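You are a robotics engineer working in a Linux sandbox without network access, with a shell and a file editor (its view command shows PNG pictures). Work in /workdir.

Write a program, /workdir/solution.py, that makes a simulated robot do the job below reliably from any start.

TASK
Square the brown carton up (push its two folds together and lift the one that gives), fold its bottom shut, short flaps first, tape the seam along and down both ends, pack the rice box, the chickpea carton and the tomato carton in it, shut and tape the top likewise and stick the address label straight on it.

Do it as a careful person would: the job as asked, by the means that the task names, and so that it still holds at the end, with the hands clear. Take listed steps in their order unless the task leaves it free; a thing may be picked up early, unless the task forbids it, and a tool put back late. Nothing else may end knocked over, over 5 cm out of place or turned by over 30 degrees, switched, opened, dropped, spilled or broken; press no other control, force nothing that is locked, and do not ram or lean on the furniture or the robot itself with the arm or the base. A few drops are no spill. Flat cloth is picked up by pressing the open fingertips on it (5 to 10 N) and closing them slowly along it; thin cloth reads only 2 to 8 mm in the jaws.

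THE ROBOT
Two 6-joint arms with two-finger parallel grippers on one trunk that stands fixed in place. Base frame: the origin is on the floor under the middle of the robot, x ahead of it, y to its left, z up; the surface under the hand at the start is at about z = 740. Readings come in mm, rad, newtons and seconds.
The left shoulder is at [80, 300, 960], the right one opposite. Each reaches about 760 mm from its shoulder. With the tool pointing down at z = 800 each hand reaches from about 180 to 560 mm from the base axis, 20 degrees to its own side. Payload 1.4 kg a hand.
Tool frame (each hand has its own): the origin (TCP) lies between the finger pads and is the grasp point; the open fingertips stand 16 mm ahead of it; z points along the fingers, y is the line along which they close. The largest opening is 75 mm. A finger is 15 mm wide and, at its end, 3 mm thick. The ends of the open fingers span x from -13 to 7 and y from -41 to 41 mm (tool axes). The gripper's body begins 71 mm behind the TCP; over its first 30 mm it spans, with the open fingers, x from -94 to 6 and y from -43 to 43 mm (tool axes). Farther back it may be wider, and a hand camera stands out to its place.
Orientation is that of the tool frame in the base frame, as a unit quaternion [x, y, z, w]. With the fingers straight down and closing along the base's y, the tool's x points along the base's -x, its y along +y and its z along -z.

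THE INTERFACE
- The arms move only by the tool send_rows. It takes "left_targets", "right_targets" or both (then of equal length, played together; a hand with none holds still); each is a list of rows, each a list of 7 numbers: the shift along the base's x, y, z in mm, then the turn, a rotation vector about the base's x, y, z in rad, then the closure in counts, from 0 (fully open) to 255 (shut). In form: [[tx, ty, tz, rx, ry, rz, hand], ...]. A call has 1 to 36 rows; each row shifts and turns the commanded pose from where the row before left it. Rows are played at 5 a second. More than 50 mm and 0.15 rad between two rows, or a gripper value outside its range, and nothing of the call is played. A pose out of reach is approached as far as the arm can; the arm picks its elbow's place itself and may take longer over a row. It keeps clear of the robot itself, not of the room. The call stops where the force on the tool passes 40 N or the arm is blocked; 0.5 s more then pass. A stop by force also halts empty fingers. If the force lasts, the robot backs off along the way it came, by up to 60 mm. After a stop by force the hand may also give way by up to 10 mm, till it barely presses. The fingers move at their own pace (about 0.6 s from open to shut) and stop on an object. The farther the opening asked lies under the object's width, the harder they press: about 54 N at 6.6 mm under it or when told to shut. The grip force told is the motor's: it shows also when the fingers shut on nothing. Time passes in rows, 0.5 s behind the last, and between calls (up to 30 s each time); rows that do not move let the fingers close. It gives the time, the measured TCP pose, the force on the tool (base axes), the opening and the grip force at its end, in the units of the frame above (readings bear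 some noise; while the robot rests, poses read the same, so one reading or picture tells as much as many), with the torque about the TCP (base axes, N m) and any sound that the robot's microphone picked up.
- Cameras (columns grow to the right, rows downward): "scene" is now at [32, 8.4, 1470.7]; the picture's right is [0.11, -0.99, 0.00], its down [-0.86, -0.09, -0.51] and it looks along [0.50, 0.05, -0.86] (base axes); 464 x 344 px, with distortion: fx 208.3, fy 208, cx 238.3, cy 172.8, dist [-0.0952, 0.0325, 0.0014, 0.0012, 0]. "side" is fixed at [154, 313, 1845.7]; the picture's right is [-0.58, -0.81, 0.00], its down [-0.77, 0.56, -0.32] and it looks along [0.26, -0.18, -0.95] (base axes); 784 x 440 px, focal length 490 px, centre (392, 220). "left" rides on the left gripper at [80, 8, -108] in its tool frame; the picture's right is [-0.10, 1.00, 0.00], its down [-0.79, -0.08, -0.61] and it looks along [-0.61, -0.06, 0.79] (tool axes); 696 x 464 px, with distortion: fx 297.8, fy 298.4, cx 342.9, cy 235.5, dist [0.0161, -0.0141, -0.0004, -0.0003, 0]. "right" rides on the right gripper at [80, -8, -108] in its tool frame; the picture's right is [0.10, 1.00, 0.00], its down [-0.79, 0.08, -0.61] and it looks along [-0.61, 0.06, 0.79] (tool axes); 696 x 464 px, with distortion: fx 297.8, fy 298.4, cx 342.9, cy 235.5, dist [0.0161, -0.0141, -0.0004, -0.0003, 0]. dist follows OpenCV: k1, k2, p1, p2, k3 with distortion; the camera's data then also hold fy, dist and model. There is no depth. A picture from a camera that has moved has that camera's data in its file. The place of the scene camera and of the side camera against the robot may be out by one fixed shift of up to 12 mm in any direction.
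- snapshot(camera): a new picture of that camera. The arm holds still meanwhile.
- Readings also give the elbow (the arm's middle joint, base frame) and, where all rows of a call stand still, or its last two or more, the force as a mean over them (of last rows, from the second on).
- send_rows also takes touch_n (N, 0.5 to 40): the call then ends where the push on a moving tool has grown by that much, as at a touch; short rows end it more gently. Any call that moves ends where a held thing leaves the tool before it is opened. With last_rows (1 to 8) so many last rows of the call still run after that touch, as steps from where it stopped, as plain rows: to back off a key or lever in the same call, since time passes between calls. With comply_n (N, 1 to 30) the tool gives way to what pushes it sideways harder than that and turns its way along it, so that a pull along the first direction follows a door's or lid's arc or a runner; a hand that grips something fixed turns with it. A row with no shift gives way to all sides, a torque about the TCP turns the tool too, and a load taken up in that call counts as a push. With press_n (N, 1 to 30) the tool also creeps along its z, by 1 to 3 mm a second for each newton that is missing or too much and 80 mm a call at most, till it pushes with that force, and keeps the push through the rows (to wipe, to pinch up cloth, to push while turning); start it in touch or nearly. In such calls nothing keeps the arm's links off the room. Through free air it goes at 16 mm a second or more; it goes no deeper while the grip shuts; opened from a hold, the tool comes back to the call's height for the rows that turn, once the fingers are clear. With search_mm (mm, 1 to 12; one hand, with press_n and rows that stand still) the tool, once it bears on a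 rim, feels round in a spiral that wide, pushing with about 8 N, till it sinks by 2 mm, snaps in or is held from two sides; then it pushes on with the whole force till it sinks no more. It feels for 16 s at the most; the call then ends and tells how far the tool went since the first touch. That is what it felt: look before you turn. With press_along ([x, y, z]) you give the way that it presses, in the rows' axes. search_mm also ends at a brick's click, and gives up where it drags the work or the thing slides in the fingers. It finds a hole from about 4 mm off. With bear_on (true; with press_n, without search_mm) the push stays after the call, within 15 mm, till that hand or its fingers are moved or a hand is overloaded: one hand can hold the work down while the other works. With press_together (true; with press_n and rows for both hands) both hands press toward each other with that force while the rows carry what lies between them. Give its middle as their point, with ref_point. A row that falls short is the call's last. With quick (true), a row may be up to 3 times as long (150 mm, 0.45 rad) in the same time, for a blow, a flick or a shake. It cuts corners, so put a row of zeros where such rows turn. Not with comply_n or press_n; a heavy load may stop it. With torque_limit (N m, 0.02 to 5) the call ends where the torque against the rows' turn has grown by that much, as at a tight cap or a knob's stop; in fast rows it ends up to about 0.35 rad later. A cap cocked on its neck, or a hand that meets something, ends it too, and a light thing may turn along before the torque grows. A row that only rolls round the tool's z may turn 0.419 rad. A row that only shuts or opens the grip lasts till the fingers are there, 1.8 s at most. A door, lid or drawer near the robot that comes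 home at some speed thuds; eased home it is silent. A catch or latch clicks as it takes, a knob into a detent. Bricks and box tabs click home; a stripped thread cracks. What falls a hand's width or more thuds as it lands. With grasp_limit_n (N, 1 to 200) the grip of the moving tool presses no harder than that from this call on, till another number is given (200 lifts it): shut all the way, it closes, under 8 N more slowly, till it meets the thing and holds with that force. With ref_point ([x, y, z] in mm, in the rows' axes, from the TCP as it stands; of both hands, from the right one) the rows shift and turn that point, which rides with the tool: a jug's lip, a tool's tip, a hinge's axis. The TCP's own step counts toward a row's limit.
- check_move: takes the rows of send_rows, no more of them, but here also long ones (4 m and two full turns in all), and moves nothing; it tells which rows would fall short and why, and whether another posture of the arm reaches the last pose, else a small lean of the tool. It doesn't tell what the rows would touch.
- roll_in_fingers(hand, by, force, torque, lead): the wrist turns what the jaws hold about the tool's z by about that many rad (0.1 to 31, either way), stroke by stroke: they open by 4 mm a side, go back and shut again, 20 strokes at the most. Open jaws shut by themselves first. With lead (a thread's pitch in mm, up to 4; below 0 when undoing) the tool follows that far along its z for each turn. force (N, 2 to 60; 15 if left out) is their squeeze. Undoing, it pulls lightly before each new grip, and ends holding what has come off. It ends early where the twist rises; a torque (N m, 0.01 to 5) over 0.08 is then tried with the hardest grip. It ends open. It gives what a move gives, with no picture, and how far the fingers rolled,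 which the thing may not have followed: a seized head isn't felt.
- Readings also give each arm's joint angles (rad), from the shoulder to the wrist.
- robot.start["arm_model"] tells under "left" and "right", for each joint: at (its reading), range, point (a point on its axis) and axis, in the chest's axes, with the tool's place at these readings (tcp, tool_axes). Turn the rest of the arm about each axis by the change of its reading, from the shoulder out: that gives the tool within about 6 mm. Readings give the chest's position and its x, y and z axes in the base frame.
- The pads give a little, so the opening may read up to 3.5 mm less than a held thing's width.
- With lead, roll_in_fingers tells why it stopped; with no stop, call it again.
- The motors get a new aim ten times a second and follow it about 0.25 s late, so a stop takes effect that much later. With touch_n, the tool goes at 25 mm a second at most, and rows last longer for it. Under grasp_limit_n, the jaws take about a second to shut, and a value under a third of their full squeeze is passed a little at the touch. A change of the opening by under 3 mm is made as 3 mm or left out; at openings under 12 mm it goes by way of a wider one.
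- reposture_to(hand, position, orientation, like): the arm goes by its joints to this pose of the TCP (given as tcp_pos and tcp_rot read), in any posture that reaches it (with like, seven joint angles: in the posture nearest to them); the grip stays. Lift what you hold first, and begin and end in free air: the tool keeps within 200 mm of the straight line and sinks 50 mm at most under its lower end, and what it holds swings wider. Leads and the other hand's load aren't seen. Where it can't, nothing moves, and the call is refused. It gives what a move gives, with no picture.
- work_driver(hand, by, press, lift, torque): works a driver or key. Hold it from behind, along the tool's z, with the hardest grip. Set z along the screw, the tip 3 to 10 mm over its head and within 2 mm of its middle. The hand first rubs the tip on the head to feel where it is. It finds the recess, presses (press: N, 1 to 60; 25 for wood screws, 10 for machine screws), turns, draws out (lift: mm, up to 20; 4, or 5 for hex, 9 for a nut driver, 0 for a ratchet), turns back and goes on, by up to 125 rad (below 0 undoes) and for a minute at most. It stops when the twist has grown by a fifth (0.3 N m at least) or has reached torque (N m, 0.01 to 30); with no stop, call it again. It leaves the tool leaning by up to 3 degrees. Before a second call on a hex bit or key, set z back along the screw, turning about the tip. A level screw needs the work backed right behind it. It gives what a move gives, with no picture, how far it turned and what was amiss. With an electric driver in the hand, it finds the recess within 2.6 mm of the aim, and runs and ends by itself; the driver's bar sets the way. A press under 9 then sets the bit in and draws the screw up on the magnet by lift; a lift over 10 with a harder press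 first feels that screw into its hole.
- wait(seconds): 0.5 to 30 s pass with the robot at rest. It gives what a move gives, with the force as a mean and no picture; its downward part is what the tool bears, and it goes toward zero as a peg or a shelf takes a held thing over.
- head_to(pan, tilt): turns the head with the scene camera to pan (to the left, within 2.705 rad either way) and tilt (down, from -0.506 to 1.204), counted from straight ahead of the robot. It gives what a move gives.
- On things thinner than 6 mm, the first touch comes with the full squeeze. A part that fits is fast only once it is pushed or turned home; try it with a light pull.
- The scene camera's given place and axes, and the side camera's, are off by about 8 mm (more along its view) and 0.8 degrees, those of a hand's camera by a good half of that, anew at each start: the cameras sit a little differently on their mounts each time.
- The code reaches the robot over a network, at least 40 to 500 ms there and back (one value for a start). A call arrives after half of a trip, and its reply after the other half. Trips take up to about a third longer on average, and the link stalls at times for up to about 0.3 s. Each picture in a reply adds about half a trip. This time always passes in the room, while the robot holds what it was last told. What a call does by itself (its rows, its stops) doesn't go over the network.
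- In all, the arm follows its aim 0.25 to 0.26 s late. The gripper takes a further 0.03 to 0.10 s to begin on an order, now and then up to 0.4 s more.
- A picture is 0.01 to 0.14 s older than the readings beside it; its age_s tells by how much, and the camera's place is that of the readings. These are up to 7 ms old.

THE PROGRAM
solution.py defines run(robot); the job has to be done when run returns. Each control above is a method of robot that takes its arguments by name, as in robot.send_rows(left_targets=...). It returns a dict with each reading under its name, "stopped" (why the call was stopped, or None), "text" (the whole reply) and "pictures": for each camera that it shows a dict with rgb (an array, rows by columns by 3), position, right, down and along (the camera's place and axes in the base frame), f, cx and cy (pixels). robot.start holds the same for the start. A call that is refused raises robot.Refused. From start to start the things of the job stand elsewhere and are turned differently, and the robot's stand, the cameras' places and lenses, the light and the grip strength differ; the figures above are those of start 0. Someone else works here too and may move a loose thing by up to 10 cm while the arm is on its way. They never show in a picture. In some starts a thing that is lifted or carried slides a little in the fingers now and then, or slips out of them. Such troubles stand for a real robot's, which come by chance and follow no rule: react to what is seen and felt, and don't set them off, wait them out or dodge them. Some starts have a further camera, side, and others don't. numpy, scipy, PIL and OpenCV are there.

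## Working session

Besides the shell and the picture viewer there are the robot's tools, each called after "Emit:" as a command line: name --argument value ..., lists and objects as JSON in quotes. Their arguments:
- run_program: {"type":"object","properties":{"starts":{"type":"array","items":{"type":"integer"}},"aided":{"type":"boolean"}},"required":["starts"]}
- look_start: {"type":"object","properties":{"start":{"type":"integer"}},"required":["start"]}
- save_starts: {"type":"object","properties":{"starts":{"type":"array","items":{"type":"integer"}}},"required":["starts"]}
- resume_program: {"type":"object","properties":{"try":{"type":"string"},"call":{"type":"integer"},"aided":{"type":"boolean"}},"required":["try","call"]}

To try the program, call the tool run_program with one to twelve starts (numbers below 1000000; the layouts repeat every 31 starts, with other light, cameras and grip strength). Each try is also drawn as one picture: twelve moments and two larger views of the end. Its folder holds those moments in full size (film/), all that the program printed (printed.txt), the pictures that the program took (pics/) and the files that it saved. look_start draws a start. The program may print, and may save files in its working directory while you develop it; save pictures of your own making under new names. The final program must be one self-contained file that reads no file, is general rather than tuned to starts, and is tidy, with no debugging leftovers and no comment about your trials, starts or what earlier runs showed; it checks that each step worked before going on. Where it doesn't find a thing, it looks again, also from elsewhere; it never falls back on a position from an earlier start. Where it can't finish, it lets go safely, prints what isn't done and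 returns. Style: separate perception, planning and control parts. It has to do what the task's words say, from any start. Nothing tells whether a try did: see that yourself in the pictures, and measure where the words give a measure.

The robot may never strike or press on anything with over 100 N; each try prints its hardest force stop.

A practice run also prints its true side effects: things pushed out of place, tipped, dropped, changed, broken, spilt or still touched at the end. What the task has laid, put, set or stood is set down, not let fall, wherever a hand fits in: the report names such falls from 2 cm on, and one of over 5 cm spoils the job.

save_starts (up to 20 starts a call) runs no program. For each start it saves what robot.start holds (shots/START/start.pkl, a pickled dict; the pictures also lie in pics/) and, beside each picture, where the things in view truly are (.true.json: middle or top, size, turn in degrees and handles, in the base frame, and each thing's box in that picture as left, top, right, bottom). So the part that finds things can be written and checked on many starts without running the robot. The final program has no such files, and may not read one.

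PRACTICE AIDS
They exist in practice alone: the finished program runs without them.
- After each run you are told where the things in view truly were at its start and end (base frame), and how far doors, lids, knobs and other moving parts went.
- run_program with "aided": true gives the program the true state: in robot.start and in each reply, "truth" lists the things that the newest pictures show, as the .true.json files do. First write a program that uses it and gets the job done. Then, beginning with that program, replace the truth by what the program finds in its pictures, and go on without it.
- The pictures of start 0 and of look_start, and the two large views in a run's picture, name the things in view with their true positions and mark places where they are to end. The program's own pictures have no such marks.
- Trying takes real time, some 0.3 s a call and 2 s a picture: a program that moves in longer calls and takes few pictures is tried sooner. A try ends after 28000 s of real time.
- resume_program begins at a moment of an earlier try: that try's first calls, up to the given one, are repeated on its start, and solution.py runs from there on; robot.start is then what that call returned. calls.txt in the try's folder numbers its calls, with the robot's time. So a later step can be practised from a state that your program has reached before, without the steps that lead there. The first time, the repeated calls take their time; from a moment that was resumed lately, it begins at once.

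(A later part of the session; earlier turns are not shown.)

```bash
cd /workdir; sed -n 1,330p src/15_plans.py
```

```text
# ---------------------------------------------------------------- planning: grasps, places and paths

def fitness(hand, poses, opening, boxes, held=NOTHING):
    """1 for poses well within reach and clear of the boxes, 0 or less for those that are not."""
    margin = reach(hand, poses) / 0.2
    if margin <= 0:
        return margin
    return min(1.0, margin, clearance(spheres_at(hand, poses, opening, held), boxes) / 25)


class Plan:
    """fit: the lowest score among the choices made; the plan can be played if that is above zero.
    A plan for the carton has paths for both hands, which begin in free air with the fingers at its opening."""
    fit, opening = 1.0, 0.0

    def choose(self, candidates, score):
        top, choice = max(((score(c), c) for c in candidates), key=lambda pair: pair[0])
        self.fit = min(self.fit, top)
        return choice

    def checked(self):
        print('    plan', type(self).__name__, round(self.fit, 2))  # DEV
        if self.fit <= 0:
            raise Failure("no way found for " + type(self).__name__.lower())
        return self


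def fittest(plans, enough=0.7):
    """The first plan that fits well, or else the best."""
    tried = []
    for plan in plans:
        if plan.fit >= enough:
            return plan
        tried.append(plan)
    return max(tried, key=lambda plan: plan.fit)


def between(start, goal, k):
    """The carton on its way from one rest to another."""
    return start.but(xy=start.centre + (goal.centre - start.centre) * k, psi=start.psi + (goal.psi - start.psi) * k,
                     tip=start.tip + (goal.tip - start.tip) * k)


def leaning(hand, point, lean):
    """A tool orientation that points down, leaning away from the arm's shoulder."""
    return turn(EZ, heading(point - ARM[hand].base)) @ turn(EY, -lean) @ frame(-EZ, EY)


def along_seam(hand, carton, tilt, lean):
    """A tool that comes from its own end of the carton, tilted from upright, with the camera outward."""
    outward = carton.left * SIDE[hand]
    return turn(carton.left, -lean) @ frame_zx(-EZ - outward * np.tan(np.radians(tilt)), outward)


def pressed(pose, force):
    """A waypoint at which the fingertips push down."""
    return pose[0], pose[1], [(-EZ * force, TIP)]


# ---- things in one hand

def grasp_from_above(point, lean, yaw=0):
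    """A tool pose in a lying thing's frame that closes across the thing's y; with no yaw the camera is towards -x."""
    return np.array(point, float), turn(EZ, yaw) @ turn(EY, -lean) @ frame(-EZ, EY)


TAPING_GRASP = grasp_from_above((-45, -17, -5), 0, 180)


def grasps_of(room, name):
    if name == GUN:
        return [grasp_from_above((-80, -17, -3), lean) for lean in (10, 20, 30, 0)] + [TAPING_GRASP]
    return [grasp_from_above((0, 0, room.sizes[name][2] / 2 - 8), lean, yaw) for lean in (5, 15, 25, 35) for yaw in (0, 180)]


def grasp_fitness(room, name, pose, grasp):
    tool = compose(pose, grasp)
    others = room.boxes(name, "table") if room.carton_in_way else room.boxes(name, "table", "carton")
    return fitness(HAND_FOR[name], [tool, raised(tool, 60)], 75, others)


def best_fitness(room, name, pose, grasps):
    return max(grasp_fitness(room, name, pose, grasp) for grasp in grasps)


class Taking(Plan):
    def __init__(self, room, name, grasp):
        self.grasp, self.fit = grasp, grasp_fitness(room, name, room.poses[name], grasp)


class Moving(Plan):
    """A grasp that serves both where a thing is and where it is to go."""

    def __init__(self, room, name, place):
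        self.place = place
        self.grasp = self.choose(grasps_of(room, name), lambda g: min(
            grasp_fitness(room, name, pose, g) for pose in (room.poses[name], place)))


def working_grasps(room, name):
    """The grasps by which a thing can do its part."""
    if name == GUN:
        return [TAPING_GRASP]
    upright = room.imagined(Carton((450, 0), 90, tip=270, shut=1, short=Carton.SPREAD))
    return [option[1] for option in Packing.options(upright, name) if option[0] > 0.65]


def parking(room, name, working, keep_clear, for_now=False):
    """The move to the nearest place that is clear of some spheres and where a working grasp is easy, or for now any."""
    now, hand, others = room.poses[name], HAND_FOR[name], room.boxes(name, "table")
    taking = best_fitness(room, name, now, grasps_of(room, name))
    if taking <= 0.05:
        raise Failure("the %s is out of reach" % name)
    places = [(vec(x, SIDE[hand] * y, now[0][2]), turn(EZ, yaw)) for x in range(280, 660, 20) for y in range(240, 740, 20)
              for yaw in range(-180, 180, 15)]
    places.sort(key=lambda p: np.linalg.norm(p[0] - now[0]) + 30 * np.linalg.norm(p[1] - now[1]))
    makeshift = [(0.3, grasps_of(room, name), 25), (0.15, grasps_of(room, name), 14)]
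    for least, wanted, gap in [(0.7, working, 25), (0.3, working, 25)] + makeshift * for_now:
        for place in places:
            parts = [part.moved(place) for part in room.parts(name)]
            if parts[len(parts) // 2].corners()[:, 0].min() < room.edge + 10:
                continue
            grasps = [g for g in wanted if reach(hand, [compose(place, g)]) > 0.2 * least]
            if not grasps or clearance(keep_clear, parts) < gap or clearance(room.spheres(name, place), others) < gap + 10:
                continue
            if best_fitness(room, name, place, grasps) > least:
                plan = Moving(room, name, place)
                if plan.fit > min(least, taking) / 2:
                    return plan
    raise Failure("no free place for the " + name)


class Fetching(Plan):
    """Fingertips pressed on top of a thing slide it to where it can be grasped, by a wanted grasp if that can be."""
    PUSH, PULL = 12.0, 7.0

    def __init__(self, room, name, wanted):
        hand, (p, R), part = HAND_FOR[name], room.poses[name], room.parts(name)[name == GUN]
        top, others = p + R @ (part.centre + EZ * part.half[2]), room.boxes(name, "table")
        lying = room.spheres(name, (p, R))

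        def worth(shift):
            gap = clearance(lying + np.append(shift, 0) * vec(0.4, 0.7, 1)[:, None, None], others)
            if gap < min(10, clearance(lying, others)) or top[0] + shift[0] < room.edge + 90:
                return -1.0
            return min(0.7, gap / 60 + 0.3, max(best_fitness(room, name, (p + shift, R), wanted), best_fitness(
                room, name, (p + shift, R), grasps_of(room, name)) / 2)) - np.linalg.norm(shift) / 2000

        def path(choice):
            tool = leaning(hand, top, choice[0]) @ turn(EZ, choice[1])
            return [tool_at(tool, top + shift * k) for k in (0, 0.2, 0.6, 1.1)]

        shift = self.choose([turn(EZ, a) @ EX * d for a in range(90, 271, 15) for d in range(60, 320, 30)], worth)
        self.pull = unit(shift) * self.PULL - EZ * self.PUSH
        self.path = path(self.choose(itertools.product(range(0, 60, 5), (-90, 0, 90)), lambda c: min(0.6, fitness(
            hand, path(c) + [raised(path(c)[0], 50)], 0, others)) - c[0] / 300 + abs(c[1]) / 9000))


# ---- opening the carton

class Dragging(Plan):
    """Two fingertips pressed on the flat carton slide it over the table; it stays behind them a little."""
    LAG = 12.0

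    def __init__(self, room, goal):
        way = [between(room.carton, goal, k) for k in np.linspace(0, 1 + self.LAG / room.carton.distance(goal), 6)]
        boxes, self.paths = room.boxes("table", "carton"), {}
        for hand, spots in (("left", (70, 95, 40)), ("right", (-240, -265, -200))):
            def path(choice):
                points = [c.point(choice[0], -choice[1], TABLE + 12) for c in way]
                poses = [tool_at(leaning(hand, p, choice[2]), p) for p in points]
                return [raised(poses[0], 50)] + poses + [raised(poses[-1], 60)]

            self.paths[hand] = path(self.choose(itertools.product(spots, (0, 20, 35), (5, 12, 20)),
                                                lambda c: fitness(hand, path(c), 0, boxes) - c[2] / 200))


class Squaring(Plan):
    """Fingertip paths that raise the flat carton: the left tip at the fold that stays down, the right at the other."""
    OUTSIDE, BEYOND = 25.0, 139.0

    def __init__(self, room):
        self.carton = room.carton
        boxes = room.boxes("table", "carton")

        def score(hand, **choice):
            vars(self).update(choice)
            return fitness(hand, self.sweep(hand), 0, boxes)

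        self.lean = self.choose((15, 20, 8), lambda c: score("left", lean=c))
        self.swing = self.choose(range(0, 60, 5), lambda c: score("right", swing=c))
        self.paths = {hand: self.sweep(hand) for hand in HANDS}

    def tool(self, hand, tilt):
        c = self.carton
        R = turn(c.ahead, -SIDE[hand] * tilt)
        R = R @ turn(c.left, -self.lean) if hand == "left" else turn(EZ, -self.swing) @ R
        return R @ frame(-EZ, c.left)

    def spoke(self, angle):
        """The direction of the end walls when the carton is open by that angle."""
        return EZ * np.sin(np.radians(angle)) - self.carton.left * np.cos(np.radians(angle))

    def fold(self, hand, angle):
        c = self.carton
        low = c.point(c.LENGTH / 2, 0, TABLE)
        return low if hand == "left" else low - c.left * c.LENGTH + self.spoke(angle) * c.WIDTH + EZ * c.BOARD

    def at(self, hand, angle):
        tilts = (36, 36, 45, 45) if hand == "left" else (45, 55, 55, 45)
        return tool_at(self.tool(hand, np.interp(angle, (0, 30, 90, 120), tilts)), self.fold(hand, angle))

    def outside(self, hand):
        """Where a fingertip comes down to the table."""
        point = self.fold(hand, 0) + self.carton.left * SIDE[hand] * self.OUTSIDE
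        return tool_at(self.at(hand, 0)[1], vec(point[0], point[1], TABLE))

    def squeezing(self, hand, drift, angle, force):
        """A waypoint at which the fingertips push the folds together. drift: where the fold was felt, less where it was seen."""
        line = unit(self.fold("left", angle) - self.fold("right", angle))
        p, R = self.at(hand, angle)
        if hand == "left":
            return p + drift, R, [(-line * vec(1, 1, 0) * force - EZ * (2 + 0.15 * force), TIP)]
        return p + drift - EZ * min(angle, 6), R, [(line * force, TIP)]

    def span(self, angle):
        return np.linalg.norm(self.fold("left", angle) - self.fold("right", angle))

    def bending(self, drift, angle, force, back=0.0):
        """A waypoint at which the right fingertips alone bend the walls past square, so that they stay square."""
        p, R = self.at("right", angle)
        return p + drift + self.spoke(angle) * back, R, [(-(self.spoke(angle) + EZ) / 2 * force, TIP)]

    def sweep(self, hand):
        return [raised(self.outside(hand), 60), self.outside(hand)] + \
               [self.at(hand, a) for a in (0, 30, 60, 90) + (() if hand == "left" else (self.BEYOND,))]


# ---- the carton between both hands

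class Clamping(Plan):
    """A way of holding the carton between both hands by its end walls, and the poses of the line between them."""
    OUTSIDE, LIFT, overhang = 26.0, 14.0, 0.0

    @property
    def paths(self):
        return {hand: [self.at(hand, self.ends[0], gap) for gap in (self.OUTSIDE + 12 + self.overhang * (hand == "right"), 8)]
                for hand in HANDS}

    def at(self, hand, pose, outside=0.0):
        return compose(pose, tool_at(self.tools[hand], EX * SIDE[hand] * (Carton.END + outside)))

    def sweep(self, hand):
        gaps = self.OUTSIDE + self.overhang * (hand == "right"), self.OUTSIDE
        return [self.at(hand, pose) for pose in self.way[::3]] + [self.at(hand, *end) for end in zip(self.ends, gaps)]

    def spheres(self):
        return np.vstack([spheres_at(hand, self.sweep(hand), self.opening).reshape(-1, 4) for hand in HANDS])

    def follow(self, start, goal, spot, steps):
        """The way of a spot of the carton's frame."""
        cartons = [between(start, goal, k) for k in np.linspace(0, 1, steps)]
        poses = [(c.centre + c.axes @ spot, turn(EZ, c.psi) @ turn(EX, c.tip - start.tip)) for c in cartons]
        self.ends, self.way = (poses[0], poses[-1]), [raised(pose, self.LIFT) for pose in poses]

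    def tumble(self, start, goal, spot, steps):
        """The way of a spot from which the carton swings a quarter turn; it comes down rolling over its lowest edge."""
        corners = start.local.corners() * vec(0, 1, 1)
        edge = corners[np.argmin(corners @ between(start, goal, 0.5).axes[2])]
        first, last = (c.centre + c.axes @ edge for c in (start, goal))
        shares, poses = np.linspace(0, 1, steps), []
        for k in shares:
            c = between(start, goal, k)
            poses.append((first + (last - first) * min(1, 2 * k) + c.axes @ (spot - edge),
                          turn(EZ, c.psi) @ turn(EX, min(110 * k, 75))))
        self.ends = poses[0], poses[-1]
        self.way = [raised(pose, np.interp(k, (0, 0.35, 0.6, 1), (14, 24, 6, 4))) for k, pose in zip(shares, poses)]


class Standing(Clamping):
    """Open fingers keep the carton square while they stand it bottom up."""
    opening, force, SPLAY = 60.0, 10.0, 14.0

    def __init__(self, room, goal):
        start, boxes, self.tools = room.carton, room.boxes("carton"), {}
        self.goal, self.overhang = goal, start.overhang(150)

        def score(choice):
            back = turn(EX, choice[0]) @ EZ
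            self.follow(start, goal, EZ * choice[1], 19)
            for h in HANDS:
                self.tools[h] = frame_zx(-SIDE[h] * EX + back * np.tan(np.radians(self.SPLAY)), -back)
            return min(fitness(h, self.sweep(h), self.opening, boxes) for h in HANDS) - choice[1] / 400

        score(self.choose(itertools.product(range(85, 125, 5), (0, 20, 40)), score))


class Carrying(Clamping):
    """Closed fingertips carry the carton. They hold it where it hangs the way it is to be set down."""
    SPOTS = {(90, 180): (-8, -62), (180, 270): (-36, 0),
             (0, 0): (0, 30), (90, 90): (10, 0), (180, 180): (-13, -30), (270, 270): (-10, 0)}

    def __init__(self, room, goal):
        start, boxes, self.tools = room.carton, room.boxes("carton"), {}
        self.goal, self.overhang = goal, start.overhang(150)
        self.force = 6.0 if all(name in room.poses for name in ITEMS) else 10.0
        spot = vec(0, *self.SPOTS[start.tip, goal.tip])
        if start.tip == goal.tip:
            self.follow(start, goal, spot, 10)
        else:
            self.tumble(start, goal, spot, 22)
        for hand in HANDS:
            def score(choice):
                lean, swing = choice
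                self.tools[hand] = turn(EZ, swing) @ turn(EX, -lean) @ frame(-EZ - EX * SIDE[hand] * np.tan(np.radians(50)), EX)
                return fitness(hand, self.sweep(hand), 0, boxes) - abs(lean - 30) / 1000 - abs(swing) / 200

            swings = (0, -20, 20) if abs(start.psi - goal.psi) > 20 else (0,)
            score(self.choose(itertools.product(range(0, 110, 10), swings), score))


class Workplace(Plan):
    """A place where the flat carton can be squared and stood up, and the spheres that have to be free for that."""
    PLACES = [((x, y), psi) for y, psi in ((0, 90), (25, 95), (55, 100), (-20, 90)) for x in (472, 455, 440, 420, 400, 380)]
    ZONE = Box((480, -70, TABLE + 22), (300, 540, 44)).spheres()  # stays free for the squared carton

    def __init__(self, room, xy, psi):
        side = self.side = Carton(xy, psi, skew=18)
```

```bash
cd /workdir; sed -n 331,625p src/15_plans.py
```

```text
        self.flat = side.but(xy=side.centre - side.left * Squaring.OUTSIDE, flat=True)
        self.standing = side.but(xy=(min(xy[0], max(435, room.edge + 92)), xy[1]), tip=90)
        room = room.imagined(room.carton, GUN, *ITEMS)
        plans = Squaring(room.imagined(self.flat)), Standing(room.imagined(side), self.standing)
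        lane = np.vstack([between(room.carton, self.flat, k).box.spheres() for k in (0, 0.5, 1)])
        feeder = [part.moved(room.poses[FEEDER]) for part in FEEDER_PARTS]
        self.fit = min(plans[0].fit, 1.3 * plans[1].fit, Creasing(room.imagined(self.standing), (-22, 90, 170)).fit,
                       clearance(lane, feeder) / 15 + 0.5, (xy[0] - room.edge - 70) / 20)
        sweeps = [spheres_at(hand, plans[0].sweep(hand), 0).reshape(-1, 4) for hand in HANDS] + [plans[1].spheres()]
        self.keep_clear = np.vstack([self.ZONE, lane, np.vstack(sweeps) + vec(0, 0, 0, 10)])


class Turning(Plan):
    """Where the carton stands bottom up, lies on its side and stands upright when it is turned over in two quarters."""
    PLACES = [(x, y) for y in (0, -30, -60, -90) for x in (480, 460, 500, 440, 520, 540)]

    def __init__(self, room, xy):
        x, y = xy
        self.first = room.carton.but(xy=(max(x - 45, room.edge + 80), y), psi=90, tip=90)
        self.side = self.first.but(xy=xy, tip=180)
        self.upright = self.first.but(xy=(x - 50, y), tip=270)
        self.fit = (x - room.edge - 140) / 20
        for start, goal in ((self.first, self.side), (self.side.but(xy=(x + 15, y)), self.upright), (room.carton, self.first)):
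            if self.fit > 0:
                self.fit = min(self.fit, Carrying(room.imagined(start), goal).fit)


# ---- flaps

def short_flap_path(hand, carton, angles, across=0.0):
    """A closed fingertip takes a short flap through these angles."""
    return [tool_at(along_seam(hand, carton, np.interp(angle, (40, 100, 145, 175, 186), (60, 40, 22, 4, -5)), 10 - across / 5),
                    carton.on_short_flap(SIDE[hand], angle, across, 60)) for angle in angles]


class Creasing(Plan):
    """Closed fingertips fold both short flaps in, from the first angle to the last."""
    HOME = (170, 186)  # folded right against the wall, a flap springs back to level

    def __init__(self, room, angles, right_across=0.0):
        self.paths = {"left": short_flap_path("left", room.carton, angles),
                      "right": short_flap_path("right", room.carton, angles, right_across)}
        self.fit = min(fitness(hand, self.paths[hand], 0, room.boxes("carton")) for hand in HANDS)


class Spreading(Plan):
    """Closed fingertips bend both short flaps outward."""

    def __init__(self, room):
        c, self.carton, self.paths = room.carton, room.carton, {}
        for hand in HANDS:
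            R = turn(c.ahead, -SIDE[hand] * 12) @ turn(c.left, -18) @ frame(-EZ, c.left)
            poses = [tool_at(R, c.on_short_flap(SIDE[hand], angle, 0, 62)) for angle in np.linspace(30, -80, 8)]
            self.paths[hand] = [raised(poses[0], 55)] + poses
        self.fit = min(fitness(hand, self.paths[hand], 0, room.boxes("carton")) for hand in HANDS)


class Bending(Plan):
    """The left fingers pinch the end of the near (away = -1) or far (away = 1) long flap and turn it about its hinge.
    Pushed instead, an upright flap would tip the light carton over."""
    opening, ANGLES, DEPTH, OUT = 56.0, (0, 25, 50, 76), 24.0, 58.0

    def __init__(self, room, away):
        self.carton, self.away, boxes = room.carton, away, room.boxes("carton")

        def score(choice):
            self.tilt, self.roll = choice
            return fitness("left", [self.at(a) for a in self.ANGLES] + [self.at(0, 55), self.at(Carton.BENT, 55)],
                           self.opening, boxes) - self.tilt / 300 + self.roll / 50

        score(self.choose(itertools.product((0, 10, 20, 30), (1, -1)), score))
        self.paths = {"left": [self.at(0, 55), self.at(0)]}

    def at(self, angle, back=0.0):
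        c = self.carton
        point = c.on_long_flap(self.away, angle, c.LENGTH / 2 - self.DEPTH + back, self.OUT)
        inward = unit(c.on_long_flap(self.away, angle, 0, 0) - c.on_long_flap(self.away, angle, 0, 1))
        return tool_at(frame_zx(inward * np.tan(np.radians(self.tilt)) - c.left, inward * self.roll), point)


class Folding(Plan):
    """The closed left fingertips push a long flap from an angle on till it is shut."""
    FORCE = 4.5

    def __init__(self, room, away, first=36, along=80, holding=None):
        """holding: where the right hand holds a short flap down meanwhile."""
        c = self.carton = room.carton
        self.away, self.angles = away, np.arange(first, 91, 18)
        points = [c.on_long_flap(away, a, along, np.interp(a, (0, 36, 90), (64, 62, 54))) for a in self.angles]
        points = [points[0] - unit(self.push(first)) * gap for gap in (45, 22)] + points + [points[-1] + EZ * 75]
        boxes, opposite = room.boxes("carton"), c.long_flap(-away, c.long[away < 0])

        def path(choice):
            R = along_seam("left", c, choice[0], 0) @ turn(EX, -choice[1]) @ turn(EZ, choice[2])
            return [tool_at(R, point) for point in points]

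        def score(choice):
            poses = path(choice)
            margin = reach("left", poses) / 0.3
            if margin <= 0:
                return margin
            s = spheres_at("left", poses, 0)
            palm = s[:, 2 * len(FINGER):]
            gaps = [clearance(s, boxes), clearance(s[2:], [opposite]), clearance(palm, [c.body()]),
                    *[clearance(palm[k], [c.long_flap(away, a)]) for k, a in enumerate(self.angles, 2)]]
            if holding:
                gaps.append(gap_between(s[:6], spheres_at("right", [holding], 0)).min() / 2)
            return min(1.0, margin, min(gaps) / 25) - 0.3 + 0.3 * poses[0][1][:, 2] @ unit(self.push((first + 90) / 2))

        poses = path(self.choose(itertools.product((15, 30, 45, 58), (-15, 0, 15, 30, 45), (-90, -45, 0, 45, 90)), score))
        self.paths = {"left": poses[:2]}
        self.arc = [pose + ([(self.push(a), TIP)],) for a, pose in zip(self.angles, poses[2:])]

    def push(self, angle):
        return (-self.carton.ahead * self.away * np.cos(np.radians(angle)) - EZ * np.sin(np.radians(angle))) * self.FORCE

    def against(self, pose, force):
        """Waypoints at which the right fingertips, bearing down at a pose, take up the push."""
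        return [pose + ([(-self.push(a) * vec(1, 1, 0) - EZ * force, TIP)],) for a in self.angles]


def long_flap_fit(room, away):
    """How well a long flap can be bent and then pushed shut where the carton stands."""
    bent = room.imagined(room.carton.but(long=(Carton.FOLDED, Carton.BENT)))
    return min(Bending(room, away).fit, 1.5 * Folding(bent, away).fit)


class Closing(Plan):
    """A place where both long flaps can be shut and taped."""

    def __init__(self, room):
        self.carton = room.carton
        self.fit = min(long_flap_fit(room, -1), long_flap_fit(room, 1))
        if self.fit > 0:
            self.fit = min(self.fit, Taping(room).fit)


# ---- packing

class Packing(Plan):
    """An item's way over a spread short flap and down to its place near the right end, where the left flap misses it."""
    PLACES = {RICE: (1, 0), CHICKPEA: (-1, 0), TOMATO: (0, 42)}  # the side of the carton, and the height of what lies below
    ALONG, ACROSS, TILT = -33.0, 42.0, 13.0

    def __init__(self, room, name):
        _, self.grasp, *self.choice = self.choose(
            self.options(room, name), lambda o: min(o[0], grasp_fitness(room, name, room.poses[name], o[1])))

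    @classmethod
    def options(cls, room, name):
        """For each grasp: its score in the carton, the grasp, the same with the item's ends not told apart, and a pitch."""
        for lean, back in itertools.product((8, 14, 20, 26), (-15, 0, 12)):
            grasp = grasp_from_above((-back, 0, room.sizes[name][2] / 2 - 6), lean)
            fit, pitch = max((cls.inside(room, name, grasp, pitch) - pitch / 1000, pitch) for pitch in (0, 10, 20, 30))
            yield from ((fit, turned(grasp, yaw), grasp, pitch) for yaw in (0, 180))

    @classmethod
    def way(cls, room, name, grasp, pitch):
        """The tool's poses; near a wall the item tilts so that the hand stays clear."""
        c, side, (away, floor) = room.carton, SIDE[HAND_FOR[name]], cls.PLACES[name]
        poses, over = [], 180 - floor
        for along, across, height, nose in ((side * 190, 0, over, pitch), (side * 50, 0, over - 15, pitch),
                                            (cls.ALONG, 0.5, 70, pitch / 2), (cls.ALONG, 1, 45, 0), (cls.ALONG, 1, 0, 0)):
            R = turn(c.left, -cls.TILT * across * away) @ turn(EZ, heading(-side * c.left)) @ turn(EY, -nose)
            low = np.min(room.parts(name)[0].corners() @ R[2])
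            poses.append(compose((c.point(along, across * away * cls.ACROSS, TABLE + 2 * c.BOARD + floor + height - low), R), grasp))
        return poses

    @classmethod
    def inside(cls, room, name, grasp, pitch):
        hand, way = HAND_FOR[name], cls.way(room, name, grasp, pitch)
        spheres, shell = spheres_at(hand, way, 56), room.carton.shell()
        gaps = clearance(spheres[:3], shell), clearance(spheres[3:], shell[1:3] + shell[4:])
        return min(1.0, reach(hand, way) / 0.25, min(gaps) / 15)


class Filling(Plan):
    """A place where the upright carton can be packed and shut."""
    PLACES = [((x, 0), 90) for x in (420, 435, 450, 470)]

    def __init__(self, room):
        c = self.carton = room.carton
        spread = room.imagined(c.but(short=c.SPREAD))
        self.fit = min(Spreading(room).fit, long_flap_fit(room, 1),
                       *[max(option[0] for option in Packing.options(spread, name)) - 0.1 for name in ITEMS])


def turned(pose, yaw):
    return compose((np.zeros(3), turn(EZ, yaw)), pose)


# ---- tape and label

class Taping(Plan):
    """The gun's roller goes up the right wall, along the seam and down the left wall; the left hand steadies the carton."""
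    WALL, TAIL, FIRST_NOSE = Carton.END + ROLLER_RADIUS, 60.0, -18.0
    PLACES = [((462, -112), 95.5), ((480, -100), 98), ((490, -90), 100)]
    ROLLER_IN_TOOL = compose(inverse(TAPING_GRASP), (ROLLER, np.eye(3)))[0]
    USUAL_OFFSET = (0.0, 0.0, 10.0)  # where the readings put the roller less where it is: along, across, up

    def __init__(self, room):
        self.room, self.carton = room, room.carton
        self.offset = vec(*self.USUAL_OFFSET)
        self.gun = room.spheres(GUN, inverse(TAPING_GRASP))
        self.beside = (-self.WALL - 75, TABLE + ROLLER_RADIUS - self.carton.rim, self.FIRST_NOSE)
        self.level, self.hold = self.beyond_gun()
        self.stops = [(-40, 0), (-40, 58), (15, 58), (62, (58 + self.level) / 2), (Carton.END - 14, self.level)]  # along, nose
        first = [self.at(-self.WALL - 20, height, self.FIRST_NOSE) for height in (-self.TAIL, 25)]
        top = [self.at(along, ROLLER_RADIUS, nose) for along, nose in self.stops]
        self.fit = min(self.fit, fitness("right", first + top, 24, room.boxes("carton", GUN), self.gun),
                       reach("right", [self.at(*self.beside)]) / 0.2,
                       reach("left", [self.on_seam(80, 56), self.on_seam(0, 40)]) / 0.2)

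    def at(self, along, height, nose, press=(0, 0)):
        """A waypoint by the roller's place, the nose's angle from straight down, and the push to the left and down."""
        c = self.carton
        u = -EZ * np.cos(np.radians(nose)) - c.left * np.sin(np.radians(nose))
        R = np.column_stack([u, np.cross(-c.ahead, u), -c.ahead])
        gun = tool_at(R, c.point(*(vec(along, 0, c.rim + height) + self.offset)), ROLLER)
        return compose(gun, TAPING_GRASP) + ([(c.left * press[0] - EZ * press[1], self.ROLLER_IN_TOOL)],)

    def roller(self, tool):
        """Where the roller is at a pose of the tool: along, across, up."""
        return self.carton.offsets(tool[0] + tool[1] @ self.ROLLER_IN_TOOL) - self.offset

    def off(self, tool):
        """The tool's pose with the gun drawn away from the carton, wherever it was."""
        along, _, height = self.roller(tool)
        return tool[0] + self.carton.left * (40 * np.sign(along) if height < 0 else -30) + EZ * 110, tool[1]

    def on_seam(self, height, tilt):
        """The open left fingers, one on each long flap."""
        c = self.carton
        return tool_at(along_seam("left", c, tilt, 0), c.point(50, 0, c.rim + height))

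    def beyond_gun(self):
        """The nose's angle at the last corner, and the left fingertips on the far flap with the arm passing over the gun."""
        c, guns = self.carton, {}
        for level in (100, 94, 88, 82, 76):
            last = [self.at(Carton.END - 10, 25, level), self.at(self.WALL + 10, -10, level - 4),
                    self.at(self.WALL + 10, -self.TAIL, level - 16)]
            guns[level] = (spheres_at("right", last, 24, self.gun),
                           fitness("right", last, 24, self.room.boxes("carton", GUN), self.gun))

        def pose(along, swing, lean, roll):
            point = c.point(along, 55, c.rim)
            return tool_at(turn(EZ, swing) @ leaning("left", point, lean) @ turn(EZ, roll), point)

        def score(choice):
            (gun, fit), hold = guns[choice[0]], pose(*choice[1:])
            fit = min(fit, reach("left", [hold, raised(hold, 35)]) / 0.25)
            if fit <= 0:
                return fit
            s = spheres_at("left", [hold], 0)[0]
            return min(fit, clearance(s[2 * len(FINGER):], [c.body()]) / 20, (gap_between(s, gun).min() - 10) / 45)

        choice = self.choose(itertools.product(guns, (-40, -10, 20), (-20, 0), (25, 32, 39, 46), (45, 90)), score)
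        self.choice = choice  # DEV
        return choice[0], pose(*choice[1:])


class Labelling(Plan):
    """The left hand pinches the label's free end and lays it on the near half of the top; the right one presses it down."""
    ACROSS, PITCH, DEPTH = -36.0, 30.0, 15.0

    def __init__(self, room):
        c = self.carton = room.carton
        self.place = c.point(0, self.ACROSS, c.rim), turn(EZ, heading(-c.ahead))

        def score(choice):
            self.pitch, self.roll = choice
            taking = [self.taking(room.poses[FEEDER], *at) for at in ((0, 0), (0, 70), (60, 30))]
            return min(fitness("left", taking, 30, room.boxes(FEEDER)),
                       fitness("left", [self.laying(5), self.laying(90)], 0, room.boxes("carton"))) - self.pitch / 300

        score(self.choose(itertools.product((10, 20, 30, 40), (1, -1)), score))

    def pinch(self, pitch):
        """The left tool in the label's frame."""
        return tool_at(turn(EX, -pitch) @ frame(EY, EZ * self.roll), EY * (self.DEPTH - LABEL[1] / 2))

    def taking(self, label, back=0.0, height=0.0):
        p, R = compose(label, self.pinch(self.pitch))
        return p - label[1][:, 1] * back + EZ * height, R

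    def laying(self, height, back=0.0):
        p, R = compose(self.place, self.pinch(self.PITCH))
        return p + EZ * height + self.carton.left * back, R

    def pressing(self, along, across):
        c = self.carton
        return tool_at(along_seam("right", c, 30, 10), c.point(along, self.ACROSS + across, c.rim))


REST = {h: (vec(230, SIDE[h] * 520, 990), turn(EZ, SIDE[h] * 50) @ frame(vec(0.3, 0, -1), EY)) for h in HANDS}
```

```bash
cd /workdir; cat src/20_control.py src/40_run.py; sed -n 1,330p src/30_job.py
```

```text
# ---------------------------------------------------------------- control

class Hands:
    """Plays paths on both arms. A waypoint is a pose, with a list of (force, tool point) if the tool is to push."""

    def __init__(self, robot, room):
        self.robot, self.room = robot, room
        self.read = robot.start
        self.aim = {h: self.pose(h) for h in HANDS}
        self.goal = dict(self.aim)
        self.closure = {h: 0 for h in HANDS}
        self.weight = {h: [] for h in HANDS}
        self.held = {h: NOTHING for h in HANDS}

    def load(self, hand, spheres=NOTHING, weight=()):
        """Tells what a hand holds: its spheres and its (force, point) in the tool frame."""
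        self.held[hand], self.weight[hand] = spheres, list(weight)

    def pose(self, hand):
        return (np.array(self.read[hand + "_tcp_pos"], float),
                Rot.from_quat(self.read[hand + "_tcp_rot"]).as_matrix())

    def tip(self, hand):
        return compose(self.pose(hand), (TIP, np.eye(3)))[0]

    def span(self):
        return np.linalg.norm(self.tip("left") - self.tip("right"))

    def force(self, hand):  # DEV
        return np.array(self.read[hand + "_ft_force"], float)  # DEV

    def opening(self, hand):
        return float(self.read[hand + "_opening"])

    def heard(self):
        """The sounds of the last call."""
        return " ".join(line[6:] for line in self.read["text"].splitlines() if line.startswith("heard"))

    def set_opening(self, hand, mm):
        """The opening that the next rows of this hand ask for."""
        self.closure[hand] = int(np.clip(round(255 * (1 - mm / 75.0)), 0, 255))

    def command(self, hand, waypoint):
        return ARM[hand].pushing(*waypoint[:2], self.weight[hand] + (waypoint[2] if len(waypoint) > 2 else []))

    def rows(self, paths, speed, spin):
        """Rows for each hand; the hands pass their waypoints together."""
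        rows = {h: [] for h in paths}
        at = {h: self.aim[h] for h in paths}
        for k in range(max(len(p) for p in paths.values())):
            steps = {}
            for h, path in paths.items():
                p, R = self.command(h, path[min(k, len(path) - 1)])
                steps[h] = np.concatenate([p - at[h][0], rotvec(R @ at[h][1].T)])
                at[h] = p, R
            n = max(max(np.linalg.norm(s[:3]) / min(speed / 5, 48), np.linalg.norm(s[3:]) / min(spin / 5, 0.145))
                    for s in steps.values())
            n = max(1, int(np.ceil(n - 1e-6)))
            for h, s in steps.items():
                rows[h] += [s / n] * n
        return rows

    def send(self, rows, **options):
        """One call of the robot. True if all rows were played."""
        self.read = self.robot.send_rows(**options, **{
            h + "_targets": [[float(x) for x in row] + [self.closure[h]] for row in r] for h, r in rows.items()})
        ended = bool(self.read["stopped"]) or "out of reach" in self.read["text"]
        for h, r in rows.items():
            if ended or "press_n" in options:
                self.aim[h] = self.goal[h] = self.pose(h)
            else:
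                for row in r:
                    self.aim[h] = self.aim[h][0] + row[:3], Rot.from_rotvec(row[3:]).as_matrix() @ self.aim[h][1]
        self.trace(rows)  # DEV
        for h in HANDS:
            if len(self.held[h]) and (self.opening(h) < 12 or "left the tool" in self.read["text"]):
                self.load(h)
                raise Dropped("the %s hand lost what it held" % h)
        return not ended

    def play(self, paths, speed=200.0, spin=0.7, rest=0, **options):
        """Moves the hands through their waypoints. True if they went all the way."""
        rows = {h: r + [np.zeros(6)] * rest for h, r in self.rows(paths, speed, spin).items()}
        self.goal.update({h: path[-1][:2] for h, path in paths.items()})
        return all(self.send({h: r[first:first + 36] for h, r in rows.items()}, **options)
                   for first in range(0, len(next(iter(rows.values()))), 36))

    def carry(self, poses, force):
        """Both hands press on what is between them and take it through these poses, one to a row.
        False if they come closer on the way: then it has left them."""
        spans = []
        for part in [poses[:1] * 8] + [poses[k:k + 5] for k in range(0, len(poses) - 1, 4)]:
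            rows = [np.concatenate([b[0] - a[0], rotvec(b[1] @ a[1].T)]) for a, b in zip(part, part[1:])]
            middle = part[0][0] - self.pose("right")[0]
            through = self.send({h: rows for h in HANDS}, press_n=force, press_together=True, ref_point=middle.tolist())
            spans.append(self.span())
            if not through or spans[-1] < max(spans[-3:]) - 9:
                print('   SLIP', np.array(spans))  # DEV
                return False
        print('   spans', np.array(spans).round().astype(int))  # DEV
        return True

    def go(self, hand, *waypoints, **options):
        return self.play({hand: list(waypoints)}, **options)

    def shift(self, hand, d, **options):
        return self.go(hand, (self.goal[hand][0] + d, self.goal[hand][1]), **options)

    def bear(self, hand, pose, force):
        """Presses the fingertips down on what lies at about that pose, whatever its height."""
        for _ in range(2):
            self.go(hand, pressed(pose, force), speed=60, rest=1)
            pose = raised(pose, self.tip(hand)[2] - (pose[0] + pose[1] @ TIP)[2])

    def grip(self, hand, mm, rest=3, **options):
        """Opens or shuts the fingers where they are; gives the opening."""
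        self.set_opening(hand, mm)
        self.send({hand: [np.zeros(6)] * (rest + 1)}, **options)
        return self.opening(hand)

    def settle(self, *hands):
        """In free air: lets the next rows make up what the tool lies off its goal."""
        for h in hands:
            self.aim[h] = self.command(h, self.pose(h))

    def trim(self, hand, normal):
        """In touch: lets the next rows make up what the tool lies off its goal, but for the way along the normal."""
        (p, R), (aim_p, aim_R), (goal_p, goal_R) = self.pose(hand), self.aim[hand], self.goal[hand]
        off = p - goal_p
        self.aim[hand] = aim_p + off - normal * (off @ normal), R @ goal_R.T @ aim_R

    def spheres(self, hand):
        return spheres_at(hand, [self.pose(hand)], self.opening(hand), self.held[hand])[0]

    def move(self, hand, pose, *without):
        """Takes a hand to a pose on a path that is clear of the room, but for the named things."""
        other = HANDS[hand == "left"]
        opening = max(self.opening(hand), 75 * (1 - self.closure[hand] / 255))
        for _ in range(2):
            q = route(hand, ARM[hand].joints(self.pose(hand)), ARM[hand].joints(pose), opening, self.held[hand],
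                      self.room.boxes(*without), self.spheres(other))
            if q is None:
                raise Failure("no free way for the %s hand" % hand)
            through = self.play({hand: thinned(list(zip(*ARM[hand].place(q[:-1]))) + [pose])}, speed=240.0)
            self.settle(hand)
            if through or np.linalg.norm(self.pose(hand)[0] - pose[0]) < 12:
                self.goal[hand] = pose
                return
        raise Failure("the %s hand was held up on its way" % hand)

    def picture(self, camera):
        reply = self.robot.snapshot(camera=camera)
        self.seen(camera, reply)  # DEV
        return reply["pictures"][camera]


def thinned(poses):
    """Leaves out poses that are less than a row apart."""
    kept = [poses[0]]
    for pose, after in zip(poses[1:], poses[2:]):
        if np.linalg.norm(after[0] - kept[-1][0]) > 46 or np.linalg.norm(rotvec(after[1] @ kept[-1][1].T)) > 0.135:
            kept.append(pose)
    return kept + poses[1:][-1:]


def run(robot):
    job = Job(robot)
    steps = job.steps()
    for k, (_, step) in enumerate(steps):
        try:
            job.persist(step)
        except Exception as failure:
            print("Not done: %s (%s)." % ("; ".join(name for name, _ in steps[k:]), failure))
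            break
    for what, step in (("clear the hands", job.let_go), ("put the tape gun back", job.return_gun)):
        try:
            job.persist(step)
        except Exception as failure:
            print("Not done: %s (%s)." % (what, failure))


# ---------------------------------------------------------------- control: the steps of the job

class Job:
    """Each step looks first at what is there, so that it can be tried again."""

    def __init__(self, robot):
        self.room = Room()
        self.hands = Hands(robot, self.room)
        self.eyes = Eyes(self.hands, self.room)
        self.holding = {}  # hand: the thing's name, the grasp and where the thing was taken
        self.packing = {}  # the grasp and the pitch of each item that has been on its way into the carton
        self.gun_home = self.workplace = self.turning = None

    def steps(self):
        return [("find the things", self.survey),
                ("make room", self.make_room),
                ("square the carton", self.square),
                ("stand it bottom up", self.stand),
                ("fold the short bottom flaps", self.fold_short),
                ("fold the long bottom flaps", self.fold_long),
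                ("tape the bottom", self.tape),
                ("turn the carton over", self.turn_over),
                ("spread the short top flaps", self.spread),
                *[("pack the " + name, lambda name=name: self.pack(name)) for name in ITEMS],
                ("shut the top", self.shut_top),
                ("tape the top", self.tape),
                ("stick the label on", self.label)]

    def persist(self, step, tries=3):
        """Tries a step again where it fails; a slip counts as half a try."""
        while True:
            try:
                return step()
            except (Failure, self.hands.robot.Refused) as failure:
                print('!!!', repr(failure))  # DEV
                tries -= 0.5 if isinstance(failure, Dropped) else 1
                if tries <= 0:
                    raise
                self.let_go()

    def let_go(self):
        """Puts back what the hands hold, takes them away, and looks for what fell from them."""
        H = self.hands
        for hand in HANDS:
            p, R = H.pose(hand)
            if np.linalg.norm(p - REST[hand][0]) > 30:
                H.go(hand, (p - R[:, 2] * 20 + EZ * 35, R), speed=80)
                H.settle(hand)
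        for hand in HANDS:
            if len(H.held[hand]):
                with contextlib.suppress(Dropped):
                    self.put(hand, self.holding[hand][2])
        self.rest(*HANDS)
        while self.holding:
            name, _, self.room.poses[name] = self.holding.popitem()[1]
            with contextlib.suppress(Failure):
                self.eyes.find(name)

    def rest(self, *hands):
        for hand in hands:
            if np.linalg.norm(self.hands.pose(hand)[0] - REST[hand][0]) > 30:
                self.hands.settle(hand)
                self.hands.move(hand, REST[hand])

    def survey(self):
        for hand in HANDS:
            if hand not in self.eyes.mounts:
                self.eyes.check_hand(hand)
        self.rest(*HANDS)
        self.eyes.survey()

    # ---- things in one hand

    def reach_for(self, name, planner):
        """Brings the hand over a thing, looking twice on the way. Gives the plan and the tool's pose for the grasp."""
        H, hand = self.hands, HAND_FOR[name]
        H.set_opening(hand, 60 if name == GUN else 75)
        for _ in range(3):
            plan = planner().checked()
            H.move(hand, raised(compose(self.room.poses[name], plan.grasp), 75))
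            seen = self.eyes.close_up(hand, name)
            if seen is not None:
                H.go(hand, raised(compose(seen, plan.grasp), 48), speed=120, rest=1)
                H.settle(hand)
                seen = self.eyes.close_up(hand, name)
            if seen is not None:
                return plan, compose(seen, plan.grasp)
            self.rest(hand)
            self.eyes.find(name)
        raise Failure("the %s is not under the hand" % name)

    def pick(self, name, planner):
        """Takes a thing by the grasp of a plan, which is made anew if the thing is not where it was. Gives the plan."""
        H, room, hand = self.hands, self.room, HAND_FOR[name]
        plan, tool = self.reach_for(name, planner)
        reached = H.go(hand, raised(tool, 35), tool, speed=80, rest=1)
        width = H.grip(hand, 0, rest=4, grasp_limit_n=200 if name == GUN else 20) if reached else 0
        if name in ITEMS and abs(width + 1 - room.sizes[name][2]) < 5:
            room.lay_on_side(name)
        elif abs(width + 1 - 2 * room.parts(name)[0].half[1]) < 7:
            if name == GUN and self.gun_home is None:
                self.gun_home = room.poses[GUN]
            self.holding[hand] = name, plan.grasp, room.poses.pop(name)
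            p, R = inverse(plan.grasp)
            H.load(hand, room.spheres(name, (p, R)), [(EZ * GUN_WEIGHT, p + R @ GUN_MASS_CENTRE) if name == GUN else (EZ * 2.5, p)])
            H.go(hand, raised(tool, 70), speed=120)
            return plan
        H.grip(hand, 75)
        H.go(hand, raised(tool, 75))
        raise Failure("the %s is not in the fingers as it should be" % name)

    def set_down(self, hand, tool, opening):
        """Lowers what the hand holds till it rests, and opens."""
        H = self.hands
        H.go(hand, raised(tool, 12), speed=120, rest=1)
        H.settle(hand)
        H.go(hand, raised(tool, -22), touch_n=4)
        print('   rests', H.pose(hand)[0][2] - tool[0][2])  # DEV
        H.load(hand)
        H.set_opening(hand, opening)
        H.go(hand, H.pose(hand), rest=3)
        del self.holding[hand]

    def put(self, hand, place):
        H, (name, grasp, _) = self.hands, self.holding[hand]
        tool = compose(place, grasp)
        H.move(hand, raised(tool, 65))
        self.set_down(hand, tool, 60 if name == GUN else 75)
        self.room.poses[name] = place
        H.go(hand, raised(tool, 75), speed=150)
        H.settle(hand)

    def relocate(self, name, planner):
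        self.put(HAND_FOR[name], self.pick(name, planner).place)
        self.rest(HAND_FOR[name])
        self.eyes.find(name)

    def clear_away(self, name, keep_clear):
        room = self.room
        if clearance(keep_clear, [part.moved(room.poses[name]) for part in room.parts(name)]) < 12:
            self.relocate(name, lambda: parking(room, name, working_grasps(room, name), keep_clear, for_now=True))

    def make_room(self):
        room = self.room
        self.workplace = fittest((Workplace(room, *place) for place in Workplace.PLACES), 0.5).checked()
        print('   workplace', np.append(self.workplace.flat.centre[:2], self.workplace.flat.psi))  # DEV
        keep_clear = self.workplace.keep_clear
        self.clear_away(CHICKPEA, keep_clear)
        self.clear_away(RICE, keep_clear)
        try:
            for_gun = parking(room, GUN, [TAPING_GRASP], keep_clear).place
        except Failure:
            for_gun = parking(room.imagined(room.carton, TOMATO), GUN, [TAPING_GRASP], keep_clear, for_now=True).place
        self.clear_away(TOMATO, np.vstack([keep_clear, room.spheres(GUN, for_gun) + vec(0, 0, 0, 20)]))
        self.clear_away(GUN, keep_clear)

    def draw_near(self, name, wanted):
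        """Slides a thing that lies out of a grasp's reach towards the arm."""
        H, hand = self.hands, HAND_FOR[name]
        plan = Fetching(self.room, name, wanted).checked()
        H.set_opening(hand, 0)
        H.move(hand, raised(plan.path[0], 50))
        level = self.touch_down(hand, plan.path[0])
        H.go(hand, pressed(raised(plan.path[0], level), plan.PUSH), speed=40, rest=1)
        H.go(hand, *[raised(pose, level) + ([(plan.pull, TIP)],) for pose in plan.path], speed=50, rest=1)
        p, R = H.pose(hand)
        H.go(hand, (p + EZ * 10, plan.path[-1][1]), (p + EZ * 70, plan.path[-1][1]), speed=120)
        self.rest(hand)
        self.eyes.find(name)

    def ready(self, name, wanted):
        """Looks for a thing and, if none of the wanted grasps can take it there, brings it where one can."""
        room = self.room
        self.eyes.find(name)
        for _ in range(4):
            if best_fitness(room, name, room.poses[name], wanted) > 0.15:
                return
            try:
                parking(room, name, wanted, Workplace.ZONE, for_now=True)
            except Failure:
                self.draw_near(name, wanted)
            else:
                self.relocate(name, lambda: parking(room, name, wanted, Workplace.ZONE, for_now=True))
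        raise Failure("the %s cannot be taken" % name)

    def return_gun(self):
        room = self.room
        if self.gun_home is None:
            return
        for shift in range(0, 200, 20):
            place = room.carton.but(xy=room.carton.centre + EY * shift, psi=90 if shift else room.carton.psi)
            if clearance(room.spheres(GUN, self.gun_home), place.parts()) > 35:
                break
        self.bring(place)
        self.rest(*HANDS)
        self.ready(GUN, [g for g in grasps_of(room, GUN) if grasp_fitness(room, GUN, self.gun_home, g) > 0.1] or grasps_of(room, GUN))
        self.relocate(GUN, lambda: Moving(room, GUN, self.gun_home))
        if np.linalg.norm(room.poses[GUN][0] - self.gun_home[0]) > 30:
            raise Failure("the tape gun is not back in its place")

    # ---- the carton

    def confirm(self, *states):
        """Finds the carton, with the arms out of the way if need be; it has to be in the first of these states."""
        if self.eyes.find_carton(*states) != 0:
            self.rest(*HANDS)
            found = self.eyes.find_carton(*states)
            if found != 0:
                raise Failure("the carton is not to be seen" if found is None else "the carton has not followed")

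    def approach(self, planner):
        """Takes the hands to where a plan for the carton begins; plans anew if the carton is not where it was."""
        H = self.hands
        for tried in range(3):
            plan = planner().checked()
            for hand, path in plan.paths.items():
                H.set_opening(hand, plan.opening)
                H.move(hand, path[0])
            if tried == 2 or not self.eyes.carton_moved():
                return plan
            self.rest(*HANDS)
            self.confirm()

    def touch_down(self, hand, pose):
        """Brings a fingertip down on what lies at that pose; gives how much higher its readings are there."""
        H = self.hands
        H.go(hand, raised(pose, 20), speed=120, rest=1)
        H.settle(hand)
        H.go(hand, raised(pose, -22), touch_n=4)
        return H.pose(hand)[0][2] - pose[0][2]

    def drag(self, goal):
        H = self.hands
        paths = self.approach(lambda: Dragging(self.room, goal)).paths
        level = {h: self.touch_down(h, paths[h][1]) for h in HANDS}
        print('   level', level)  # DEV
        H.play({h: [pressed(raised(pose, level[h]), 6) for pose in paths[h][1:-1]] for h in HANDS}, speed=60, rest=1)
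        H.play({h: paths[h][-1:] for h in HANDS}, speed=120)
        H.settle(*HANDS)
        self.confirm(between(self.room.carton, goal, 0.8))

    def square(self):
        H, room = self.hands, self.room
        if not room.carton.flat:
            return
        self.confirm()
        for _ in range(3):
            if room.carton.distance(self.workplace.flat) > 25:
                self.drag(self.workplace.flat)
        plan = self.approach(lambda: Squaring(room))
        left = plan.carton.left
        H.set_opening("right", 4)
        level = self.touch_down("left", plan.outside("left"))
        H.bear("left", raised(plan.outside("left"), level), 3)
        level = self.touch_down("right", plan.outside("right"))
        H.go("right", raised(plan.outside("right"), level + 2.5))
        H.shift("right", left * (2 * plan.OUTSIDE + 30), touch_n=4)
        drift = {h: H.tip(h) - plan.fold(h, 0) - left * SIDE[h] * 3 for h in HANDS}
        print('   drift', drift, level, 'span', H.span())  # DEV

        def squeeze(*steps, **options):
            H.play({h: [plan.squeezing(h, drift[h], *step) for step in steps] for h in HANDS}, **options)
            print('   span %.1f of %.1f' % (H.span(), plan.span(steps[-1][0])))  # DEV
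            if steps[-1][0] < 30 and H.span() < plan.span(steps[-1][0]) - 18:
                raise Failure("a fingertip slipped over its fold")

        for steps in (((0, 0), (0, 5)), ((2, 8), (6, 11)), ((12, 15), (18, 19))):
            squeeze(*steps, speed=15, rest=1)
        squeeze((20, 6), (30, 5), (45, 5), speed=70)
        squeeze((60, 4), (75, 4), (90, 4), speed=70)
        H.go("right", plan.bending(drift["right"], 90, 7), speed=30)
        p, R = H.pose("left")
        H.go("left", (p + EZ * 8, R), (p + left * 40 + EZ * 60, R), speed=120)
        opened = room.carton = plan.carton.but(flat=False, xy=plan.carton.centre + left * (drift["left"] @ left))
        self.rest("left")
        H.go("right", *[plan.bending(drift["right"], *step) for step in ((100, 7), (110, 6), (120, 5), (plan.BEYOND, 4))],
             speed=60, rest=2)
        H.go("right", *[plan.bending(drift["right"], *step) for step in ((120, 4), (110, 4), (100, 3), (97, 0, 15))], speed=60)
        H.shift("right", EZ * 30 - left * 60, speed=100)
        H.settle("right")
        self.confirm(opened, plan.carton)

    def transfer(self, planner):
        """Clamps the carton between the hands and takes it to the plan's goal."""
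        H, plan = self.hands, self.approach(planner)
        (start, end), before = plan.ends, self.room.carton
        H.play(plan.paths, speed=60)
        if H.carry([start, raised(start, 7)] + plan.way + [raised(end, k) for k in (4, 0, -2, -4)], plan.force):
            H.play({h: [plan.at(h, raised(end, -4), 6), plan.at(h, end, plan.OUTSIDE + 12)] for h in HANDS}, speed=40)
            H.settle(*HANDS)
            self.confirm(plan.goal, *[before] * (plan.goal.tip != before.tip))
            return
        line, middle = unit(H.tip("left") - H.tip("right")) * vec(1, 1, 0), (H.tip("left") + H.tip("right")) / 2
        H.play({h: [(H.pose(h)[0] + line * SIDE[h] * 75, H.pose(h)[1])] for h in HANDS}, speed=120, rest=3)
        H.settle(*HANDS)
        states = [c.but(xy=middle, psi=heading(line)) for c in (before, plan.goal)]
        self.eyes.find_carton(*states)
        self.rest(*HANDS)
        self.eyes.find_carton(*states)
        raise Dropped("the carton has left the hands")

    def bring(self, goal, within=22.0):
        for _ in range(2):
            if self.room.carton.distance(goal) > within:
                self.transfer(lambda: Carrying(self.room, goal))

    def bring_for(self, planner, places, enough):
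        """Leaves the carton where it is if a plan fits there, or else brings it to the first place where one does."""
        room = self.room
        cartons = [room.carton] + [room.carton.but(xy=xy, psi=psi) for xy, psi in places if xy[0] > room.edge + 65]
        self.bring(fittest((planner(room.imagined(carton)) for carton in cartons), enough).carton)

    def stand(self):
        room, place = self.room, self.workplace
        if room.carton.tip == 0:
            if Standing(room.imagined(room.carton, GUN, *ITEMS), place.standing).fit < 0.1:
                self.transfer(lambda: Carrying(room, place.side))
            keep_clear = np.vstack([place.ZONE, Standing(room.imagined(room.carton, GUN, *ITEMS), place.standing).spheres()])
            for name in (*ITEMS, GUN):
                self.clear_away(name, keep_clear)
            self.transfer(lambda: Standing(room, place.standing))

    def turn_over(self):
        room = self.room
        if room.carton.tip == 90:
            self.turning = fittest((Turning(room, xy) for xy in Turning.PLACES), 0.55).checked()
            self.bring(self.turning.first, 30)
            self.transfer(lambda: Carrying(room, self.turning.side))
```

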